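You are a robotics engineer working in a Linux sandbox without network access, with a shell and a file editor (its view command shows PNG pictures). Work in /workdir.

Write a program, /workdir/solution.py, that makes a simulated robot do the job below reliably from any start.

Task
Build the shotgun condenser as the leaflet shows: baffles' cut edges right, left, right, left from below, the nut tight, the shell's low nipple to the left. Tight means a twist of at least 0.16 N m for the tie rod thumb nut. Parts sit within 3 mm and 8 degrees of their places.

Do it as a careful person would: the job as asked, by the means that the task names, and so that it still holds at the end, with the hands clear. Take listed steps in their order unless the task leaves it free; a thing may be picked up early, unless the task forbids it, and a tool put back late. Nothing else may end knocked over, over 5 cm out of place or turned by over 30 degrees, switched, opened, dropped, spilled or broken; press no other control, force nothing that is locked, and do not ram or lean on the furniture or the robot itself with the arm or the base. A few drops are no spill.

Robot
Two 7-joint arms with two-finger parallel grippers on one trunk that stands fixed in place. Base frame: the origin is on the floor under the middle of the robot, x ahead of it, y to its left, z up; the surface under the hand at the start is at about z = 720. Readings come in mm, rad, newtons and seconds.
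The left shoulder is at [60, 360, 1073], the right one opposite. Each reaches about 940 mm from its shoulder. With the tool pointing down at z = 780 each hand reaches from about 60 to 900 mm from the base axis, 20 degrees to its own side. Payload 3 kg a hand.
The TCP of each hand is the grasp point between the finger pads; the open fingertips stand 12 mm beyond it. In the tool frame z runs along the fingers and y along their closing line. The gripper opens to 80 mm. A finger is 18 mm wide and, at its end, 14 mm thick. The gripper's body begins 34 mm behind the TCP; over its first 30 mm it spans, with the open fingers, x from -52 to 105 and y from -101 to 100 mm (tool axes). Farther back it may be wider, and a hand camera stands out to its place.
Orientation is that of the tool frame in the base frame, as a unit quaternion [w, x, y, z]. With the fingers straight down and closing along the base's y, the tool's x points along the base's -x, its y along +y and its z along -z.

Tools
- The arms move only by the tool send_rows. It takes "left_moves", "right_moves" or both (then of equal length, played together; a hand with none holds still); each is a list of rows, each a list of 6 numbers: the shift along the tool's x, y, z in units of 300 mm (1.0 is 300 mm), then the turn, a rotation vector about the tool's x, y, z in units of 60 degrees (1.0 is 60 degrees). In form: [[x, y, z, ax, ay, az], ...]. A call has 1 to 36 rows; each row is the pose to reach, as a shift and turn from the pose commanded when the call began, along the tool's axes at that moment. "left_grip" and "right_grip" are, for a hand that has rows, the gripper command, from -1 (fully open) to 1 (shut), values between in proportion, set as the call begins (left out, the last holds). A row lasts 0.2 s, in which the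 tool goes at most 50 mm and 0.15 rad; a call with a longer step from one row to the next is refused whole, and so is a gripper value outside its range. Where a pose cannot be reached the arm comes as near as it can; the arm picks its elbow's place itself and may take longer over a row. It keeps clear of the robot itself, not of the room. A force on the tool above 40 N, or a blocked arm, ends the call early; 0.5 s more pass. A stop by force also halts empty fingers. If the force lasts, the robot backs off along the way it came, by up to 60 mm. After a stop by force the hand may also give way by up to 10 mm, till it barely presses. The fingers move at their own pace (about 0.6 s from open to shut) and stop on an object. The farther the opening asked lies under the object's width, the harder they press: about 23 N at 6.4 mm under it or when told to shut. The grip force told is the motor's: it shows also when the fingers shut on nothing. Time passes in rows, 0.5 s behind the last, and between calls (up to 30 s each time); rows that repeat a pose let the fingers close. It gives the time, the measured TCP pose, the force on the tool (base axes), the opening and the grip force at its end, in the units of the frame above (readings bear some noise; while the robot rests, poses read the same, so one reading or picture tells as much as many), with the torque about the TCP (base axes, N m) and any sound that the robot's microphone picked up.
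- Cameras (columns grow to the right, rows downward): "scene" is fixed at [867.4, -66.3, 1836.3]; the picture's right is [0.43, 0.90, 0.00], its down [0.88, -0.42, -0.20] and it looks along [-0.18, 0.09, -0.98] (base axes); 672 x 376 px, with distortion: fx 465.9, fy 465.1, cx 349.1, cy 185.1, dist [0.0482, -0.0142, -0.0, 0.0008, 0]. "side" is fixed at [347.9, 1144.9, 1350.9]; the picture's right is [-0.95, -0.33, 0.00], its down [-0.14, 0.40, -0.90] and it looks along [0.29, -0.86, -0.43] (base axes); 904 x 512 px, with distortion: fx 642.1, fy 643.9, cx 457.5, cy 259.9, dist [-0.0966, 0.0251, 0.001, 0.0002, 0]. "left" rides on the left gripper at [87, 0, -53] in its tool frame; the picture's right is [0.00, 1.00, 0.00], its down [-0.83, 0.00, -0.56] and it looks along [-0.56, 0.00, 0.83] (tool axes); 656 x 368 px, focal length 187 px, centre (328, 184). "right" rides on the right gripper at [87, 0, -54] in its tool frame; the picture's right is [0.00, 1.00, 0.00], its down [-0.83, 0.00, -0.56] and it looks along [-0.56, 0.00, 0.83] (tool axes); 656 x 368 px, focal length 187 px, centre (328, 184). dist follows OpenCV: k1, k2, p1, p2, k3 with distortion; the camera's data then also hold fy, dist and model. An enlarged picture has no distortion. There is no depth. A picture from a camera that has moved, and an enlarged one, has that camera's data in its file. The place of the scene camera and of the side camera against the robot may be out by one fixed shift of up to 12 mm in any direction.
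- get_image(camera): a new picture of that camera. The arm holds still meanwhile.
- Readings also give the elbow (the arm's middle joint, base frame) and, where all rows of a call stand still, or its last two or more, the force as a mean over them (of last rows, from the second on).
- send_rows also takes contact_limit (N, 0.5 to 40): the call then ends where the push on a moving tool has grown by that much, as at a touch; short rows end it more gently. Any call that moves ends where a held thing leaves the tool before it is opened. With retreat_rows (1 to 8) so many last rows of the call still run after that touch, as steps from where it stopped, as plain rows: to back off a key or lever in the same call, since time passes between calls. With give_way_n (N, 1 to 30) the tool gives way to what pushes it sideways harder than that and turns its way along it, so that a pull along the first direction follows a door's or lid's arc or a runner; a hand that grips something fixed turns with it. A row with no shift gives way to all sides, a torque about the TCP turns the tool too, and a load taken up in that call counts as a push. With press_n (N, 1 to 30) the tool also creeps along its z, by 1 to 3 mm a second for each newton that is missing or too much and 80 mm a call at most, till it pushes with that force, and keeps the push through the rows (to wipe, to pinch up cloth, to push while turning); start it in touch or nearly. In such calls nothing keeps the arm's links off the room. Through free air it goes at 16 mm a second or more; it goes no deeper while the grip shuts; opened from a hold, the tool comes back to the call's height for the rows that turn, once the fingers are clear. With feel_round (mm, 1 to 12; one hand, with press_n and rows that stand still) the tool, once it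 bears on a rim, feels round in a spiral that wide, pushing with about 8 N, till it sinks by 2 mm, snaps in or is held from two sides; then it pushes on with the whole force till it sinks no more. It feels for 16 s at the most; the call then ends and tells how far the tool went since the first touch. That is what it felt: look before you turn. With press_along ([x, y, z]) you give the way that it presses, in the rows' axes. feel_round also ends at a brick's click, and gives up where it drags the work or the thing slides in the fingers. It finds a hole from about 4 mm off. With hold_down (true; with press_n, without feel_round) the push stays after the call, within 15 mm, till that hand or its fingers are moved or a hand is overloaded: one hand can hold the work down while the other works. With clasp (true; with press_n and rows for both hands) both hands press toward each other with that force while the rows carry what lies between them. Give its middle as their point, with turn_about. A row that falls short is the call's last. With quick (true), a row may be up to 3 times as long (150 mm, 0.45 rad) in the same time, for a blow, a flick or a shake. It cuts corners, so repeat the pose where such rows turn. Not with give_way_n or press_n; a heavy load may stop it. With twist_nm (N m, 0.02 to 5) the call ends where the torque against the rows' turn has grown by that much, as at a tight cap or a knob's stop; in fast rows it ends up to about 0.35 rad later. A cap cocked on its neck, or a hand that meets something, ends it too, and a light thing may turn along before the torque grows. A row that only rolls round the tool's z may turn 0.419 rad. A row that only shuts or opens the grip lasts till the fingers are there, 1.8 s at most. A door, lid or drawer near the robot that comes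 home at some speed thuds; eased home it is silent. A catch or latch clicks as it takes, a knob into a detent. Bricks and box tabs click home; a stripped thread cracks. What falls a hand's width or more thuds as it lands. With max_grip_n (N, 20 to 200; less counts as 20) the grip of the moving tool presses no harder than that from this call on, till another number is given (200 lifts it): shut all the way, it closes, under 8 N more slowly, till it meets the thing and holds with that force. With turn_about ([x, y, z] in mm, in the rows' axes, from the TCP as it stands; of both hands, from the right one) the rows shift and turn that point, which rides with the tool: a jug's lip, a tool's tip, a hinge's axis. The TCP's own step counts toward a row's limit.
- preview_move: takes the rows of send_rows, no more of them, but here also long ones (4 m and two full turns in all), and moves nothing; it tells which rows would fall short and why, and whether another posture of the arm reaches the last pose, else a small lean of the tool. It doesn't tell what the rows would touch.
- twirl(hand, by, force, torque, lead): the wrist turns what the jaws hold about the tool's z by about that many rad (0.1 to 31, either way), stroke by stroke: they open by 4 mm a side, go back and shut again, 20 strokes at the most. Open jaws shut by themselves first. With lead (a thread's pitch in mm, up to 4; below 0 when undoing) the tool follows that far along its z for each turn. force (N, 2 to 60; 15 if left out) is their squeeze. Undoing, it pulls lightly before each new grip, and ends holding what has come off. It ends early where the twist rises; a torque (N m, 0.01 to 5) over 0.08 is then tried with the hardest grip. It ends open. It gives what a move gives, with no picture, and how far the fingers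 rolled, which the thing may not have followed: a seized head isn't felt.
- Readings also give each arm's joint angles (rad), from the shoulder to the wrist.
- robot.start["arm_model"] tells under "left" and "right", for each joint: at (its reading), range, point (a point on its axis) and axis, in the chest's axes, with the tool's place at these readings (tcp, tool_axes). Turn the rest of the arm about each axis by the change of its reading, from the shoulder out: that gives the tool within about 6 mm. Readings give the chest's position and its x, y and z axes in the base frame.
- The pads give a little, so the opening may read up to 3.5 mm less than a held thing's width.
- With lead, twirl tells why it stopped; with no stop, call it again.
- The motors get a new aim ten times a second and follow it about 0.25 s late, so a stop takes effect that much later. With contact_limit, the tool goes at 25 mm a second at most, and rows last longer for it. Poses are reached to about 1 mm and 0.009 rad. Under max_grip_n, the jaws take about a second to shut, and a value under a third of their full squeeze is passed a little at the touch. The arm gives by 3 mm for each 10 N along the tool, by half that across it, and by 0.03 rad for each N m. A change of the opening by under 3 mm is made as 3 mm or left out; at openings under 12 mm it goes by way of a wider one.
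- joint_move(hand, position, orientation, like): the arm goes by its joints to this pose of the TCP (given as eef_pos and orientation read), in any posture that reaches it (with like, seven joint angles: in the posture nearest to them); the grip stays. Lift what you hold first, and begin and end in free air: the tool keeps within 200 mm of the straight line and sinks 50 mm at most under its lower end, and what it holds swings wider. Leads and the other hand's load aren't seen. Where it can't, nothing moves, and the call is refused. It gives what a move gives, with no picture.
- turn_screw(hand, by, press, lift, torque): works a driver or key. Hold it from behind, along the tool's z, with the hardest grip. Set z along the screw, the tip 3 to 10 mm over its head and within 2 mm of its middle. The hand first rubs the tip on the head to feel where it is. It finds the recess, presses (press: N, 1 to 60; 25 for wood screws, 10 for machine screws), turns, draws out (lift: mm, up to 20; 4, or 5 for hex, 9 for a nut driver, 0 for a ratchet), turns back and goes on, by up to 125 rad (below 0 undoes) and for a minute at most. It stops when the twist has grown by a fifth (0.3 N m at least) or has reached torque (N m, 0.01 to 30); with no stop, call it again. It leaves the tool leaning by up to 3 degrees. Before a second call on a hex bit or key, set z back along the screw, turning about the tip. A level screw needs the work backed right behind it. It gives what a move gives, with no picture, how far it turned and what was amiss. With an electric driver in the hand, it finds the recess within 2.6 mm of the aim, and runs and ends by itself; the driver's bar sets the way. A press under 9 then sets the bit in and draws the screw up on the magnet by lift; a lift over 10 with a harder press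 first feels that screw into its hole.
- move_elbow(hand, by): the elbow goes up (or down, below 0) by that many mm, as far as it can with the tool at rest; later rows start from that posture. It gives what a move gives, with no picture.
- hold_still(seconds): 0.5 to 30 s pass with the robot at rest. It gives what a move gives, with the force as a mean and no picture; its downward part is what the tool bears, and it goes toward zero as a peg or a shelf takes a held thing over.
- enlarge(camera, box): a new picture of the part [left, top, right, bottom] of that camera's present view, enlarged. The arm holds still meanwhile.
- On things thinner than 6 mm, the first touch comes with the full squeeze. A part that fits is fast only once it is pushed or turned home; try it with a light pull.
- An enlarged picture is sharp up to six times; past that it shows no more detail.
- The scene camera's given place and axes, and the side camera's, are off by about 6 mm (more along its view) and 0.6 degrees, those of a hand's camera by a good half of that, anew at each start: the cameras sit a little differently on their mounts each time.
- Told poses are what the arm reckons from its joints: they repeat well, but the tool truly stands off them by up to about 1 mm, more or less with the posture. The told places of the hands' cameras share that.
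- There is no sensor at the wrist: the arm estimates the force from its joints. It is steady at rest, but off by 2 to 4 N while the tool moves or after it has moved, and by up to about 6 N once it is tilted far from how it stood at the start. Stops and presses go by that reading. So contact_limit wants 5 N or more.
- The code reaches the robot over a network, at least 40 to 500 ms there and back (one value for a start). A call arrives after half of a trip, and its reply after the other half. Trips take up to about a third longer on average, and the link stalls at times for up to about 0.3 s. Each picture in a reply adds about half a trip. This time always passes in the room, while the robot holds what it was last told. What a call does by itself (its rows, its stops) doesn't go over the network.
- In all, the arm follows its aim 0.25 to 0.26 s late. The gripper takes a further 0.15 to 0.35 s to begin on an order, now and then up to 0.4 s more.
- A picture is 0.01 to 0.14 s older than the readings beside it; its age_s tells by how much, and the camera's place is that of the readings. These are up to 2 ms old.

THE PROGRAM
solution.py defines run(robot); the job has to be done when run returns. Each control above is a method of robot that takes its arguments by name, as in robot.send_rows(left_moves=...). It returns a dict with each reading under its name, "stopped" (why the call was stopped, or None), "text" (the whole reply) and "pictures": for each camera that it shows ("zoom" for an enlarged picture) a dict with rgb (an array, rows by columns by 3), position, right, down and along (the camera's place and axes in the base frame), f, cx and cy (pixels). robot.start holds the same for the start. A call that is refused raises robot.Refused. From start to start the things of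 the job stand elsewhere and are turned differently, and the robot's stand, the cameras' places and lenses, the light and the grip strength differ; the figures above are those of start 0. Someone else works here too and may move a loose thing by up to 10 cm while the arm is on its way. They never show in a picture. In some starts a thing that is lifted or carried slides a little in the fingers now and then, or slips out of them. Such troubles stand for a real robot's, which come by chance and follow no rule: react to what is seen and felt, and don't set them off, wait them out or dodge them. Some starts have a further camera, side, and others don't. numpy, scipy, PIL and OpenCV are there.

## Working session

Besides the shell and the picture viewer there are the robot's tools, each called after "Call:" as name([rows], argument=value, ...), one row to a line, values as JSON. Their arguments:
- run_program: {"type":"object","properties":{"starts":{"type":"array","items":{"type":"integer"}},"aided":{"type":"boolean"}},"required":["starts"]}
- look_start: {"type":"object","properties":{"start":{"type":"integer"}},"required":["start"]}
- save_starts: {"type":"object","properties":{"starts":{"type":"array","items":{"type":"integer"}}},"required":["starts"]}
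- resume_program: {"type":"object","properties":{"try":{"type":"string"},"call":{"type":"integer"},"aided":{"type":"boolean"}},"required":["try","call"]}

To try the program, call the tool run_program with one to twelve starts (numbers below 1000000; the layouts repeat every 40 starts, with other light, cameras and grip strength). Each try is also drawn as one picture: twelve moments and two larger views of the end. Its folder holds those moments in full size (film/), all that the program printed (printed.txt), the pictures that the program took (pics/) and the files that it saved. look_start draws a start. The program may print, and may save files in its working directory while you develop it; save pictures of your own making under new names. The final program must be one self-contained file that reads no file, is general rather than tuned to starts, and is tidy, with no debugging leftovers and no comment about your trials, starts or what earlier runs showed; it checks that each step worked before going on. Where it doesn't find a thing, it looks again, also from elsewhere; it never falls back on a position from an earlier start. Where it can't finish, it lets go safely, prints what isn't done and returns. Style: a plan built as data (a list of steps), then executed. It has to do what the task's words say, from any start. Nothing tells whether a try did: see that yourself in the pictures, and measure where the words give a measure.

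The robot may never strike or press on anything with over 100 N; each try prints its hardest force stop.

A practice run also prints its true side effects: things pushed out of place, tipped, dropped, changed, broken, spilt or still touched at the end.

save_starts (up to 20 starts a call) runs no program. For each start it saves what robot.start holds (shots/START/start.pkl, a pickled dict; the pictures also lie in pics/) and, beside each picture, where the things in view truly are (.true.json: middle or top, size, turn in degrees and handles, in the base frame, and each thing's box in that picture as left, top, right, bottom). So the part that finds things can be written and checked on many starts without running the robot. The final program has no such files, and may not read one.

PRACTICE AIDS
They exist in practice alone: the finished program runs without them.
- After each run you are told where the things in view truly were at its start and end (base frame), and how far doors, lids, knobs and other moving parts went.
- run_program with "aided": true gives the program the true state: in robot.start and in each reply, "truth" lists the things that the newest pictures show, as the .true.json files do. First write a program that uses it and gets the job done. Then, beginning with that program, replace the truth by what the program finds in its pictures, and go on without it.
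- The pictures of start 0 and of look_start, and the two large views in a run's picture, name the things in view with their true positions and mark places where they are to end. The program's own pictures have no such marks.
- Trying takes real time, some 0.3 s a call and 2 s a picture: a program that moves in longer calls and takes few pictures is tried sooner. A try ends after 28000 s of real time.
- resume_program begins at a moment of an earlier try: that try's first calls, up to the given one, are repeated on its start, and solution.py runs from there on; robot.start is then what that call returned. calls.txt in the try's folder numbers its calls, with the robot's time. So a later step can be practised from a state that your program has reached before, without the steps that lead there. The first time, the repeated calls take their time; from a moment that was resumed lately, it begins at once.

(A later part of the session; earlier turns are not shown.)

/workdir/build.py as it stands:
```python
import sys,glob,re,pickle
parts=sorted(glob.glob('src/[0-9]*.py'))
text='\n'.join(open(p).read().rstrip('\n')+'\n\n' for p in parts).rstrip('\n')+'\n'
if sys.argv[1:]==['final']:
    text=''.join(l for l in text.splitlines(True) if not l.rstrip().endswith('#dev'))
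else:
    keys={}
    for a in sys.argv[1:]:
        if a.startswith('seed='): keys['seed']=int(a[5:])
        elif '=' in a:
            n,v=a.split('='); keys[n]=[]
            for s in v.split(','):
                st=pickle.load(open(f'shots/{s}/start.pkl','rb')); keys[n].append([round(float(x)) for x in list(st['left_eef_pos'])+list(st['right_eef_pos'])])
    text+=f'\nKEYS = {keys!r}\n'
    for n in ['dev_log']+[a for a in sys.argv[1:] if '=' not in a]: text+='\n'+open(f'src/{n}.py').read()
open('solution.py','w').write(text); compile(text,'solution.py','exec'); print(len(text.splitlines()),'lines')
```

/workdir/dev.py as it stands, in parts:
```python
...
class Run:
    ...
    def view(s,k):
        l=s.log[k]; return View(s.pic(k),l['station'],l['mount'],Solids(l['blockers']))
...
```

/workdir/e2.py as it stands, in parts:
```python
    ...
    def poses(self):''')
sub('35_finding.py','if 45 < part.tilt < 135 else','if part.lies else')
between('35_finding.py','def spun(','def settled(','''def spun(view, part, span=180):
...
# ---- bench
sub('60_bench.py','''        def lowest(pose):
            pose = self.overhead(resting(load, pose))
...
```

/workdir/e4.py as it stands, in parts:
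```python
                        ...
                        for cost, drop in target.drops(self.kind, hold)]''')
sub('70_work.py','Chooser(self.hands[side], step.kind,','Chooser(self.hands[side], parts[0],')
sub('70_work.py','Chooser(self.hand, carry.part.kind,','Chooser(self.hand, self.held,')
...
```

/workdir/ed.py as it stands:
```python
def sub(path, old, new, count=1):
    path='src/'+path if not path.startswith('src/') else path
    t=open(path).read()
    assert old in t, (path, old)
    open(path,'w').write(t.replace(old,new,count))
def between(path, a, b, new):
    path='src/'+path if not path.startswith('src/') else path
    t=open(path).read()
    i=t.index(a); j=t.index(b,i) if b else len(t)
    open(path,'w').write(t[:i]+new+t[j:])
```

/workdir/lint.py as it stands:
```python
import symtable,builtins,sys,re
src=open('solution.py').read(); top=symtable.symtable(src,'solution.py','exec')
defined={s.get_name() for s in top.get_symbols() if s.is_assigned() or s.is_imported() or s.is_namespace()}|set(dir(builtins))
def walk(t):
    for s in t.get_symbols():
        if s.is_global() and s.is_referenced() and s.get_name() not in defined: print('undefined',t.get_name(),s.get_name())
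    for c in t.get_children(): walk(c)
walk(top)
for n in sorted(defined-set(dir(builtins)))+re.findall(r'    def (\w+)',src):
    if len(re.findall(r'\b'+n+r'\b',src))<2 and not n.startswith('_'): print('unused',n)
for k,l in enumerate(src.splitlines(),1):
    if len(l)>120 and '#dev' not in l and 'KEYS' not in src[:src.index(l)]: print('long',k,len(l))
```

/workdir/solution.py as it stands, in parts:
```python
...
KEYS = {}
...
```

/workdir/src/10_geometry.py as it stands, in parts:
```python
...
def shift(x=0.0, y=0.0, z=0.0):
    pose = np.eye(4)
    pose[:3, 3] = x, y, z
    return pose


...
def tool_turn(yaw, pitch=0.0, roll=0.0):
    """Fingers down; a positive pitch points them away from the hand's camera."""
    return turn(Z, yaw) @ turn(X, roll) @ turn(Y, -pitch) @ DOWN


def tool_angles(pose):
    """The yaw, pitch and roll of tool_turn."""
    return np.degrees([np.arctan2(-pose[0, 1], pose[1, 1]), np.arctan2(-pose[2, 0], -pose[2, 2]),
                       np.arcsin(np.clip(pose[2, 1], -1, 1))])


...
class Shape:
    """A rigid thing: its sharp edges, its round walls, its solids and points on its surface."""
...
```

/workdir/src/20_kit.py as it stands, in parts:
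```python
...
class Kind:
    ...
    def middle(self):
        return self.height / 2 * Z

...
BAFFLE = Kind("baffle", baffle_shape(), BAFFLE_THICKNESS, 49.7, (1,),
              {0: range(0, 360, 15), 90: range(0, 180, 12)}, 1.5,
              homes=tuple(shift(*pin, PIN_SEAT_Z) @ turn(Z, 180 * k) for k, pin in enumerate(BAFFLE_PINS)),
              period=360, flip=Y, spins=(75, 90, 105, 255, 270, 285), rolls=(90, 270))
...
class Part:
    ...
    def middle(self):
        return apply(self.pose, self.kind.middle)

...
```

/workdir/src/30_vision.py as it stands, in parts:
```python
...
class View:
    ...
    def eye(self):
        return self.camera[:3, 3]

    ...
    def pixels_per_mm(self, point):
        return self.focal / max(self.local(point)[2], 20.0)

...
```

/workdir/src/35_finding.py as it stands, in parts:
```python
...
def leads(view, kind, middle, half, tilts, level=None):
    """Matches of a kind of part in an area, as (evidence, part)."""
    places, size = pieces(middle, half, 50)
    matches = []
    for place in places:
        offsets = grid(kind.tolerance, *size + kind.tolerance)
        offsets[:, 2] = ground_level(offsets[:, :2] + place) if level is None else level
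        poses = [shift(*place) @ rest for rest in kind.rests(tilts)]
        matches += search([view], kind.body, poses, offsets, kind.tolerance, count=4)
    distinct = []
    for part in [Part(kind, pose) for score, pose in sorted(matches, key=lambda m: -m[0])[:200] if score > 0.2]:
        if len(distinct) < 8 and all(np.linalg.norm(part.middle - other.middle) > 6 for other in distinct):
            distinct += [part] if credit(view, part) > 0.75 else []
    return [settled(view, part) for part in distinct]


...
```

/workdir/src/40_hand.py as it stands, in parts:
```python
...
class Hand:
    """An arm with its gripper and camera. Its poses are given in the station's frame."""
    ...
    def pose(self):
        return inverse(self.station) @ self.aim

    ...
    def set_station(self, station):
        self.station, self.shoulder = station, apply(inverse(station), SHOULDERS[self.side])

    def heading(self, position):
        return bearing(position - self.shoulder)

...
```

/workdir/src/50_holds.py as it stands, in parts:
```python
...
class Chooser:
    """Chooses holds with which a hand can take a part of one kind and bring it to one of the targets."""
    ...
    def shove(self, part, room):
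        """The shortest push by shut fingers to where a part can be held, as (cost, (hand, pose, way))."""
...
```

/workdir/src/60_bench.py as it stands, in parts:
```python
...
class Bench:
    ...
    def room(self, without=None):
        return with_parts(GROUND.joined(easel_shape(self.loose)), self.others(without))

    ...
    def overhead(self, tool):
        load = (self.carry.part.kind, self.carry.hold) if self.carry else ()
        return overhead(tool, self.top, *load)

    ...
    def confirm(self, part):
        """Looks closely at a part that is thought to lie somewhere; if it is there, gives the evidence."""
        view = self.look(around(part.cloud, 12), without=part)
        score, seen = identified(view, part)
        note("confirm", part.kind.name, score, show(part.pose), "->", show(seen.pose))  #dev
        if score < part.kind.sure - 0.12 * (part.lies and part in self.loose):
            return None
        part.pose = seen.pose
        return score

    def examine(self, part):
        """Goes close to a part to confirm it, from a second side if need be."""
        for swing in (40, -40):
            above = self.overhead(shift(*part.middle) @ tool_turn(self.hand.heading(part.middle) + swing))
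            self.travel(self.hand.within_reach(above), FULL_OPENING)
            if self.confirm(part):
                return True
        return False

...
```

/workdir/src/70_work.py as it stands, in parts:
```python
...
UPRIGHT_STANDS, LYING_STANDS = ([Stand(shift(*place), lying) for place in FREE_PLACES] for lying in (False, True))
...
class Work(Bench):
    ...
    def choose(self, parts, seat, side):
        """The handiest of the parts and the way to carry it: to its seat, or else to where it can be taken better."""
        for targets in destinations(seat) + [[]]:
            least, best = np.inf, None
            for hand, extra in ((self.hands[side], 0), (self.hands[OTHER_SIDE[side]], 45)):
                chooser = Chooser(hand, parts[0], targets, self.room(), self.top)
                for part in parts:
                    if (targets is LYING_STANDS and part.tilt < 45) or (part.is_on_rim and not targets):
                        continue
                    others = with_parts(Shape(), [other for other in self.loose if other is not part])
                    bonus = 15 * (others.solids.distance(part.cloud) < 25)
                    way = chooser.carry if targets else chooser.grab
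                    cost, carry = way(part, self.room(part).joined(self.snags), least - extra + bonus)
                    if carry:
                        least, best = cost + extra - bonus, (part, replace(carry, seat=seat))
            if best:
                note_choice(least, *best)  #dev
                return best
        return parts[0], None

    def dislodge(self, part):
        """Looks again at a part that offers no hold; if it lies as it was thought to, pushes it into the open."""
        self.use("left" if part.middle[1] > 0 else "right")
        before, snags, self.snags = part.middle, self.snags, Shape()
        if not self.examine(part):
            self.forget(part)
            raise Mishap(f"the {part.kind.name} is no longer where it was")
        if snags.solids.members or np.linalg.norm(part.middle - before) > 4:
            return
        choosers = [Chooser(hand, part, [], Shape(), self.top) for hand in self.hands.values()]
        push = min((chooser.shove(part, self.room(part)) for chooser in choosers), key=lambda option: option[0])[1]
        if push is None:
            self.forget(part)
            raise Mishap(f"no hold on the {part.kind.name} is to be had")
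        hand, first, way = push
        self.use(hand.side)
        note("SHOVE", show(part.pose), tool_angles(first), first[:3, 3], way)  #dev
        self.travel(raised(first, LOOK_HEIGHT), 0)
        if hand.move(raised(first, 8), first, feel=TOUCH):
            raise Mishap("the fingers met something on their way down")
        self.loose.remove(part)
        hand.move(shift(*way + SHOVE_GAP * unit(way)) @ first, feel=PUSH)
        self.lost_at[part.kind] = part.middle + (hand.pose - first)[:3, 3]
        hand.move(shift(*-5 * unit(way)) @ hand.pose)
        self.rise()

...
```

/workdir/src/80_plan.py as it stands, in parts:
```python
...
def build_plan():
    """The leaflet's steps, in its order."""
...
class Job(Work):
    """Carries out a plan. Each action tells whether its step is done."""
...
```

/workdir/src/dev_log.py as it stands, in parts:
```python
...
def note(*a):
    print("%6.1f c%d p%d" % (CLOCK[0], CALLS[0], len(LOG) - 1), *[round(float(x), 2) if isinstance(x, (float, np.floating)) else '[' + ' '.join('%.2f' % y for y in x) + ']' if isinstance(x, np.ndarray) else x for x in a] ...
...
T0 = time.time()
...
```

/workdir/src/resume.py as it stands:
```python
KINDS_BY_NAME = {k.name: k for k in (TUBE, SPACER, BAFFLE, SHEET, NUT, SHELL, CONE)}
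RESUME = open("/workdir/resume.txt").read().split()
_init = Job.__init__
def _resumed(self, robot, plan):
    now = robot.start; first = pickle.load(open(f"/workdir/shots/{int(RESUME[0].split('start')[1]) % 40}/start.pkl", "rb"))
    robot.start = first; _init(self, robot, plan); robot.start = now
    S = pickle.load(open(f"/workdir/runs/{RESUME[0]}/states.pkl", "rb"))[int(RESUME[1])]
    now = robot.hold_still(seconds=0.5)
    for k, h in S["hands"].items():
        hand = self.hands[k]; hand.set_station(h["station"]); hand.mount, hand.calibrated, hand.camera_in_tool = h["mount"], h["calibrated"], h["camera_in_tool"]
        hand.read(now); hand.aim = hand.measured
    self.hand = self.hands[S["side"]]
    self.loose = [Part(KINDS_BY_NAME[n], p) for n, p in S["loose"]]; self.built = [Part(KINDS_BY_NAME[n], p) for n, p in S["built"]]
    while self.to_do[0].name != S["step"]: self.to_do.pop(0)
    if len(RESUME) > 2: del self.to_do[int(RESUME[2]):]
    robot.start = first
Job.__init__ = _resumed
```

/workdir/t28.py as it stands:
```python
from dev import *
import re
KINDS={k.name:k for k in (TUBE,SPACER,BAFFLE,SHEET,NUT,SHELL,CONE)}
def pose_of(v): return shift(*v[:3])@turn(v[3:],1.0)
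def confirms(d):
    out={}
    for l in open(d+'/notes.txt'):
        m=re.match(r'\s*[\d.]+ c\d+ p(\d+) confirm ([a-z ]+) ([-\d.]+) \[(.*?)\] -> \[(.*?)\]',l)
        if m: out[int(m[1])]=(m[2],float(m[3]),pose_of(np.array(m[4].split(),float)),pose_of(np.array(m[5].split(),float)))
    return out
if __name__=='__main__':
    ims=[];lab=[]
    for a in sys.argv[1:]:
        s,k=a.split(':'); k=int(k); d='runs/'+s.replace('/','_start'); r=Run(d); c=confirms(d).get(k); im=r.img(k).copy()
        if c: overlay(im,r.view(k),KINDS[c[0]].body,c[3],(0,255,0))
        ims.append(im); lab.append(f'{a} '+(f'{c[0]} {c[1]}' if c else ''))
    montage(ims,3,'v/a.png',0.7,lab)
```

View /workdir/v/a.png

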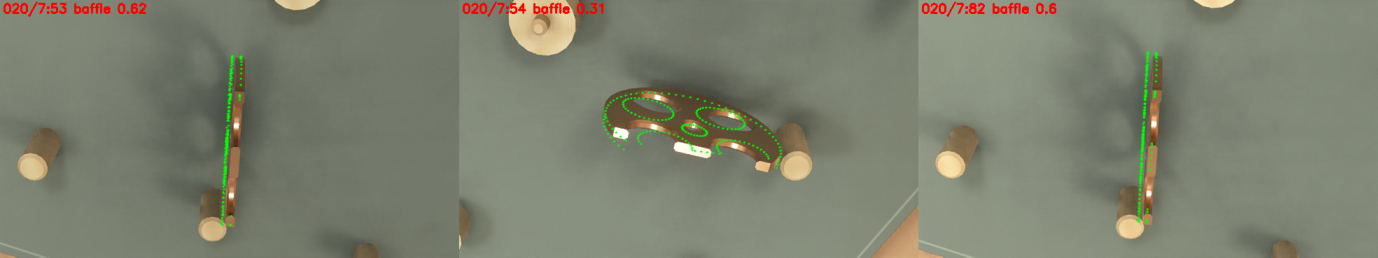

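```bash
cd /workdir && cat > p3.py <<'EOF'
from ed import *
sub('70_work.py','''                    if (targets is LYING_STANDS and part.tilt < 45) or (part.is_on_rim and not targets):
''','''                    if part.is_on_rim or (targets is LYING_STANDS and part.tilt < 45):
''')
sub('70_work.py','pushes it into the open."""','pushes it over or aside."""')
sub('60_bench.py','''        if score < part.kind.sure - 0.12 * (part.lies and part in self.loose):
''','''        if score < part.kind.sure - 0.12 * (seen.is_on_rim or (seen.lies and part in self.loose)):
''')
sub('60_bench.py','''        """Goes close to a part to confirm it, from a second side if need be."""
        for swing in (40, -40):
            above = self.overhead(shift(*part.middle) @ tool_turn(self.hand.heading(part.middle) + swing))
''','''        """Goes close to a part to confirm it, from a second side if need be; a disc is looked in the face."""
        normal = part.pose[:3, 2] * part.is_on_rim
        aside = 130 * normal * np.copysign(1, normal @ (self.hand.shoulder - part.middle))
        for side, swing in ((1, 40), (-1, -40)):
            attitude = tool_turn(self.hand.heading(part.middle) + swing * (not part.is_on_rim))
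            above = self.overhead(shift(*part.middle + side * aside) @ attitude)
''')
sub('35_finding.py','''    distinct = []
    for part in [Part(kind, pose) for score, pose in sorted(matches, key=lambda m: -m[0])[:200] if score > 0.2]:
''','''    distinct, least = [], 0.42 if kind.is_flat and 90 in tilts else 0.2
    for part in [Part(kind, pose) for score, pose in sorted(matches, key=lambda m: -m[0])[:200] if score > least]:
''')
EOF
python3 p3.py; cat >> src/dev_log.py <<'EOF'
_guarded = Hand.look
def _guard(self, *a, **k):
    if time.time() - T0 > KEYS.get("limit", 4500): note("WALL LIMIT"); raise SystemError("wall limit")
    return _guarded(self, *a, **k)
Hand.look = _guard
EOF
sed -i "s/if a.startswith('seed='): keys\['seed'\]=int(a\[5:\])/if a.split('=')[0] in ('seed','limit'): keys[a.split('=')[0]]=int(a.split('=')[1])/" build.py
cat > t50.py <<'EOF'
from t28 import *
class R: pass
r=R(); r.start=pickle.load(open('shots/7/start.pkl','rb')); r.Refused=Exception
s=pickle.load(open('runs/019_start7/states.pkl','rb'))[446]
job=Job(r,build_plan())
for k,h in s['hands'].items(): job.hands[k].set_station(h['station']); job.hands[k].mount=h['mount']
job.loose=[Part(KINDS[n],p) for n,p in s['loose']]; job.built=[Part(KINDS[n],p) for n,p in s['built']]
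part=Part(BAFFLE,pose_of(np.array([46.4,292.6,24.8,18.9,-117.4,-117.4]))); job.loose.append(part)
print(part.tilt,part.pose[:3,2],part.is_on_rim)
t=time.time(); print(job.choose([part],build_plan()[13].seat,'left')[1],time.time()-t)
for hand in job.hands.values():
    t=time.time(); c,p=Chooser(hand,part,[],Shape(),job.top).shove(part,job.room(part)); print(hand.side,c,p and (tool_angles(p[1]),p[1][:3,3],p[2]),time.time()-t)
R7=Run('runs/020_start7')
for ks in (range(0,13),range(36,49)):
  t=time.time()
  for k in ks:
    v=R7.view(k)
    if v.pixels_per_mm(np.array([0,215,0.]))>4: continue
    c=v.eye+v.camera[:3,:3]@np.r_[(v.size/2-v.centre)/v.focal,1]*1; d=c-v.eye; c=(v.eye-d*v.eye[2]/d[2])[:2]
    L=leads(v,BAFFLE,c,(58,100),[90]); print(k,c.round(),[(round(a,2),p.middle.round()) for a,p in L])
  print(time.time()-t)
EOF
timeout 250 python3 t50.py
```

```text
90.00079368163064 [-0.31  0.95 -0.  ] True
None 0.01569509506225586
left 9.360253610189051 (array([18.29, -0.  ,  0.  ]), array([ 34.63, 328.21,  13.97]), array([ 12.55, -37.98,   0.  ])) 2.315103530883789
right 11.94275158353104 (array([18.29, 12.  ,  0.  ]), array([ 34.63, 328.21,  15.58]), array([ 12.55, -37.98,   0.  ])) 0.6586170196533203
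1 [  3. 126.] []
2 [  3. 222.] []
3 [  3. 294.] []
4 [  3. 385.] []
5 [-139.  -20.] [(np.float64(0.12), array([-169.,  -62.,   25.])), (np.float64(0.17), array([-168.,  -67.,   25.])), (np.float64(0.19), array([-169.,  -62.,   25.])), (np.float64(0.17), array([-169.,  -66.,   25.])), (np.float64(0.21), array([-169.,  -32.,   25.])), (np.float64(0.26), array([-167.,  -50.,   25.])), (np.float64(0.2), array([-170.,  -51.,   13.])), (np.float64(0.24), array([-167.,  -60.,   13.]))]
6 [-144.  215.] []
7 [-138.  452.] [(np.float64(0.27), array([-172.,  345.,   25.])), (np.float64(0.22), array([-173.,  373.,   11.])), (np.float64(0.25), array([-172.,  370.,    9.])), (np.float64(0.2), array([-168.,  362.,   25.])), (np.float64(0.22), array([-169.,  375.,   13.])), (np.float64(0.2), array([-172.,  371.,   17.]))]
8 [-26. -11.] [(np.float64(0.12), array([31., 10., 35.])), (np.float64(0.0), array([-20., -10.,  73.])), (np.float64(0.2), array([-9., 43., 47.])), (np.float64(0.01), array([16., 17., 73.])), (np.float64(0.29), array([-17.,  24.,  47.]))]
9 [-26. 215.] []
10 [-26. 441.] [(np.float64(0.1), array([-26., 522.,  13.])), (np.float64(0.05), array([-27., 499.,  13.])), (np.float64(0.06), array([-27., 495.,  13.])), (np.float64(0.08), array([-34., 524.,   8.]))]
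11 [94. -7.] []
12 [ 94. 215.] []
40.263575315475464
36 [128.  39.] [(np.float64(0.15), array([184., -52.,  13.])), (np.float64(0.18), array([190., -56.,  13.]))]
37 [  4. 138.] []
38 [  6. 229.] [(np.float64(0.64), array([ 47., 294.,  25.]))]
39 [  6. 307.] [(np.float64(0.65), array([ 47., 294.,  25.]))]
40 [  6. 395.] []
41 [-148.   26.] [(np.float64(0.17), array([-171.,  118.,   25.])), (np.float64(0.15), array([-172.,  118.,   25.]))]
42 [-148.  251.] [(np.float64(0.12), array([-173.,  296.,   25.])), (np.float64(0.16), array([-172.,  296.,   25.])), (np.float64(0.16), array([-172.,  296.,   25.])), (np.float64(0.17), array([-172.,  290.,   25.])), (np.float64(0.14), array([-172.,  242.,   25.])), (np.float64(0.14), array([-173.,  314.,   25.])), (np.float64(0.12), array([-173.,  311.,   25.])), (np.float64(0.16), array([-172.,  208.,   13.]))]
43 [-148.  305.] [(np.float64(0.16), array([-172.,  307.,   13.])), (np.float64(0.2), array([-173.,  332.,   11.])), (np.float64(0.16), array([-172.,  306.,   13.])), (np.float64(0.16), array([-172.,  283.,   25.])), (np.float64(0.16), array([-172.,  283.,   25.])), (np.float64(0.19), array([-172.,  302.,   13.])), (np.float64(0.2), array([-173.,  306.,   25.])), (np.float64(0.21), array([-173.,  308.,   25.]))]
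44 [-25.  24.] [(np.float64(0.1), array([ -8., -18.,  73.])), (np.float64(0.15), array([-24.,  20.,  73.])), (np.float64(0.08), array([-13.,  31.,  35.])), (np.float64(0.03), array([-12.,  23.,  73.])), (np.float64(0.21), array([-44.,  -0.,  47.])), (np.float64(0.21), array([-40.,  -6.,  41.])), (np.float64(0.04), array([-10., -21.,  73.])), (np.float64(0.03), array([  4., -26.,  47.]))]
45 [-25. 245.] []
46 [-25. 418.] [(np.float64(0.06), array([-29., 489.,  13.])), (np.float64(0.04), array([-32., 471.,  13.])), (np.float64(0.08), array([-32., 478.,  13.])), (np.float64(0.05), array([-73., 445.,  13.])), (np.float64(0.11), array([-28., 445.,  13.])), (np.float64(0.12), array([-27., 495.,  13.])), (np.float64(0.15), array([-71., 422.,  25.])), (np.float64(0.07), array([-75., 446.,  13.]))]
47 [96. 22.] [(np.float64(0.01), array([95., 11., 25.])), (np.float64(0.01), array([89.,  6., 13.])), (np.float64(-0.0), array([103.,   6.,  13.])), (np.float64(-0.01), array([101.,   6.,  25.])), (np.float64(-0.0), array([90.,  4., 25.])), (np.float64(0.0), array([106.,  11.,  25.]))]
48 [ 96. 240.] [(np.float64(0.75), array([ 47., 294.,  25.]))]
73.33997750282288
```

```bash
cd /workdir && python3 - <<'EOF'
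from ed import *
sub('35_finding.py','''    distinct, least = [], 0.42 if kind.is_flat and 90 in tilts else 0.2
''','''    distinct, (most, least) = [], (4, 0.42) if kind.is_flat and 90 in tilts else (8, 0.2)
''')
sub('35_finding.py','if len(distinct) < 8 and','if len(distinct) < most and')
EOF
sed -i 's/^    robot.start = first$/    robot.start = first; globals()["T0"] = time.time(); self.lost_at[BAFFLE] = np.array([50., 250, 40])/' src/resume.py
echo "019_start7 446 1" > resume.txt; python3 build.py resume limit=720; tail -4 solution.py
```

```text
2226 lines
    while self.to_do[0].name != S["step"]: self.to_do.pop(0)
    if len(RESUME) > 2: del self.to_do[int(RESUME[2]):]
    robot.start = first; globals()["T0"] = time.time(); self.lost_at[BAFFLE] = np.array([50., 250, 40])
Job.__init__ = _resumed
```

Call:
resume_program(try="019_start7", call=446)

```text
start 7: the program ran to its end; ended at 998 s after 62 calls; force stops 0; side effects: none; picture: runs/021_start7/film.png
truly, at the start (base frame, mm): vapour tube middle [715.0, 215.0, 783.0], turned -90.0 degrees; vapour tube middle [715.0, 155.0, 783.0], turned -90.0 degrees; vapour tube middle [715.0, 95.0, 783.0], turned -90.0 degrees; vapour tube middle [715.0, 35.0, 783.0], turned -90.0 degrees; brass spacer middle [570.0, 262.0, 739.0], turned 69.0 degrees; cut baffle middle [635.0, 236.0, 745.0], turned -90.0 degrees; brass spacer middle [698.0, 274.0, 739.0], turned -158.0 degrees; cut baffle middle [635.0, 145.0, 745.0], turned 90.0 degrees; brass spacer middle [545.0, 295.0, 727.0], turned -37.0 degrees; cut baffle middle [635.0, 76.0, 745.0], turned -90.0 degrees; brass spacer middle [555.0, 69.0, 739.0], turned -90.0 degrees; cut baffle middle [635.0, -15.0, 745.0], turned 90.0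 degrees; brass spacer middle [560.0, 31.0, 739.0], turned 39.0 degrees; brass tube sheet middle [575.0, -335.0, 747.0], turned -90.0 degrees; condenser shell middle [809.0, -454.0, 772.0], turned -165.0 degrees; inlet cone middle [788.0, -546.0, 760.0], turned -82.0 degrees
truly, at the end (base frame, mm): vapour tube middle [646.0, -156.0, 819.0], turned -120.0 degrees; vapour tube middle [646.0, -134.0, 819.0], turned 164.0 degrees; vapour tube middle [624.0, -156.0, 819.0], turned -45.0 degrees; vapour tube middle [624.0, -134.0, 819.0], turned -33.0 degrees; brass spacer middle [635.0, -145.0, 805.0], turned 81.0 degrees; cut baffle middle [635.0, -150.0, 813.0], turned 89.0 degrees; brass spacer middle [698.0, 274.0, 739.0], turned -158.0 degrees; cut baffle middle [635.0, -151.0, 848.0], turned 90.0 degrees; brass spacer middle [635.0, -145.0, 840.0], turned 69.0 degrees; cut baffle middle [635.0, -139.0, 796.0], turned -92.0 degrees; brass spacer middle [635.0, -145.0, 787.0], turned -70.0 degrees; cut baffle middle [635.0, -139.0, 831.0], turned -90.0 degrees; brass spacer middle [635.0, -144.0, 822.0], turned 36.0 degrees; brass tube sheet middle [575.0, -335.0, 747.0], turned -90.0 degrees; condenser shell middle [809.0, -454.0, 772.0], turned -165.0 degrees; inlet cone middle [788.0, -546.0, 760.0], turned -82.0 degrees
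Done.
```

```bash
cd /workdir; grep -v -e TILES -e ' base ' -e ' fits ' runs/021_start7/notes.txt | cut -c1-200; cp -r src bak/src_021; for s in 28 29; do grep wall runs/019_start$s/notes.txt | awk '{printf "%s/%s ", $5,$7}'; echo; done
```

```text
 803.8 c1 p-1 DEV {'inject': False, 'high': False, 'unwind': False}
 803.8 c1 p-1 STEP baffle 4, cut edge left
 803.8 c1 p-1 wall 0.0 cpu 0.9
 806.0 c3 p-1 TOLD enlarge ['6.00 times; it has an f, cx and cy of its own']
 806.0 c3 p0 confirm baffle 0.08 [0.0 135.0 12.0 0.0 0.0 0.0] -> [2.2 123.0 12.0 -0.0 -0.0 -119.9]
 806.0 c4 p1 confirm baffle 0.04 [0.0 215.0 12.0 0.0 0.0 180.0] -> [-7.3 208.8 0.0 0.0 0.0 178.6]
 806.0 c5 p2 confirm baffle 0.05 [0.0 295.0 12.0 0.0 0.0 -0.0] -> [8.7 308.0 6.0 0.0 -0.0 -1.1]
 806.0 c6 p3 confirm baffle 0.05 [0.0 375.0 12.0 0.0 0.0 180.0] -> [-7.8 386.9 6.0 -0.0 0.0 96.5]
 806.0 c10 p7 leads baffle [0] []
 806.0 c10 p7 leads baffle [90] []
 839.6 c11 p7 REVIEW moved []
 841.7 c13 p8 confirm baffle 0.09 [0.0 135.0 12.0 0.0 0.0 0.0] -> [-4.4 124.1 6.0 -0.0 0.0 -80.1]
 841.7 c14 p9 confirm baffle 0.07 [0.0 215.0 12.0 0.0 0.0 180.0] -> [2.1 211.2 12.0 -0.0 0.0 86.2]
 841.7 c15 p10 confirm baffle 0.15 [0.0 295.0 12.0 0.0 0.0 -0.0] -> [13.3 289.3 0.0 0.0 0.0 -29.2]
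 841.7 c16 p11 confirm baffle 0.07 [0.0 375.0 12.0 0.0 0.0 180.0] -> [11.8 365.6 6.0 -0.0 -0.0 -86.1]
 841.7 c20 p15 leads baffle [0] []
 841.7 c20 p15 leads baffle [90] [(np.float64(0.58), [46, 294, 25])]
 841.7 c21 p16 confirm baffle 0.72 [46.5 292.7 24.8 18.9 -117.4 -117.4] -> [46.6 292.9 24.8 18.9 -117.4 -117.4]
 892.0 c23 p17 confirm baffle 0.79 [46.6 292.9 24.8 18.9 -117.4 -117.4] -> [47.3 293.6 24.8 19.0 -117.3 -117.3]
 895.5 c25 p18 confirm baffle 0.79 [47.3 293.6 24.8 19.0 -117.3 -117.3] -> [47.3 293.2 24.8 19.0 -117.4 -117.4]
 895.5 c25 p18 SHOVE [47.3 293.2 24.8 19.0 -117.4 -117.4] [18.37 -0.00 0.00] [35.50 328.79 14.00] [12.61 -37.96 0.00]
 913.4 c32 p19 confirm baffle 0.04 [0.0 135.0 12.0 0.0 0.0 0.0] -> [-5.2 129.3 6.0 0.0 -0.0 177.7]
 913.4 c33 p20 confirm baffle 0.05 [0.0 215.0 12.0 0.0 0.0 180.0] -> [-5.7 210.8 6.0 0.0 -0.0 173.6]
 913.4 c34 p21 confirm baffle 0.07 [0.0 295.0 12.0 0.0 0.0 -0.0] -> [8.6 303.8 0.0 -0.0 -0.0 -93.9]
 913.4 c35 p22 confirm baffle 0.09 [0.0 375.0 12.0 0.0 0.0 180.0] -> [10.0 390.8 0.0 -0.0 -0.0 -96.5]
 913.4 c39 p26 leads baffle [0] [(np.float64(0.91), [62, 247, 1]), (np.float64(0.89), [62, 247, 1]), (np.float64(0.71), [62, 247, 1]), (np.float64(0.71), [62, 247, 1])]
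 913.4 c40 p27 confirm baffle 0.99 [62.0 247.3 0.0 0.0 -0.0 -160.8] -> [62.2 247.4 0.0 0.0 -0.0 -161.0]
 913.4 c41 p28 confirm baffle 0.99 [62.1 247.3 0.0 0.0 -0.0 -160.9] -> [62.2 247.4 0.0 0.0 -0.0 -161.0]
 913.4 c42 p29 confirm baffle 0.98 [62.1 247.4 0.0 -0.0 -0.0 109.0] -> [62.1 247.5 0.0 0.0 0.0 -161.0]
 913.4 c43 p30 confirm baffle 0.98 [62.1 247.4 0.0 -0.0 -0.0 109.0] -> [62.2 247.4 0.0 0.0 0.0 -161.0]
 913.4 c43 p30 leads baffle [90] []
 957.7 c45 p31 confirm baffle 0.92 [62.2 247.4 0.0 0.0 -0.0 -161.0] -> [62.6 248.3 0.0 0.0 0.0 -161.1]
 957.7 c45 p31 choose 113.06 right [62.6 248.3 0.0 0.0 0.0 -161.1] pick [-56.00 0.00 0.00] hold [0.00 0.00 12.90] 0 open 61.7 drop [105.00 -0.00 0.00] [0.00 0.00 125.00] seat 0
 967.3 c48 p32 confirm baffle 0.89 [62.6 248.3 0.0 0.0 0.0 -161.1] -> [62.5 247.6 0.0 0.0 -0.0 -161.2]
 971.9 c49 p32 SHORT [62.5 247.6 8.9 84.8 158.8 0.0] [63.5 247.5 12.3 84.8 158.6 0.1] 0 [0.538, 1.337, 0.195, 0.757, -0.22, 1.063, 1.677]
 973.7 c50 p32 gap 48.8 22.4
 973.7 c50 p32 convey [59, 59, 59, 59, 59, 59, 59, 59, 59, 59, 59, 59, 59, 59, 105, 117, 121, 121, 123, 170, 178, 178, 178, 178, 178, 178]
 982.3 c55 p33 twist 0.93 0.06
 982.3 c55 p33 miss [0.88 -0.42 8.20] [-0.35 0.13 0.40]
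 988.6 c56 p33 lowered -0.0 [2.3, -1.7, 2.3]
 991.4 c61 p34 seat 0.84[-0.0 -0.3 -0.4 0.2 0.0 -0.2] 0.84[-0.0 -0.3 -0.4 0.2 0.0 -0.2]
0.31/0.42 128.0/17.06 226.87/29.73 310.9/38.57 396.01/50.19 450.1/55.69 510.3/60.44 554.93/65.93 607.76/71.12 679.35/78.69 730.3/84.86 800.23/89.93 851.91/94.31 944.45/98.68 1014.71/104.19 1239.68/133.57 1353.92/137.67 1453.15/141.08 2455.59/142.48 2555.25/153.01 
0.32/0.41 148.86/21.93 240.44/34.62 313.56/43.82 409.42/57.99 467.32/64.68 517.2/69.5 655.94/96.82 711.4/102.93 750.3/108.97 796.66/115.13 836.48/120.43 887.78/124.19 928.87/128.43 990.37/134.27 1029.86/137.16 1102.03/141.81 1148.84/144.27 2037.38/145.33 2137.17/155.21 
```

```bash
cd /workdir && python3 build.py inject=2,3,10,14 seed=5 limit=3900 && python3 lint.py | head
```

```text
2208 lines
undefined top self
undefined top part
long 584 121
long 2125 183
```

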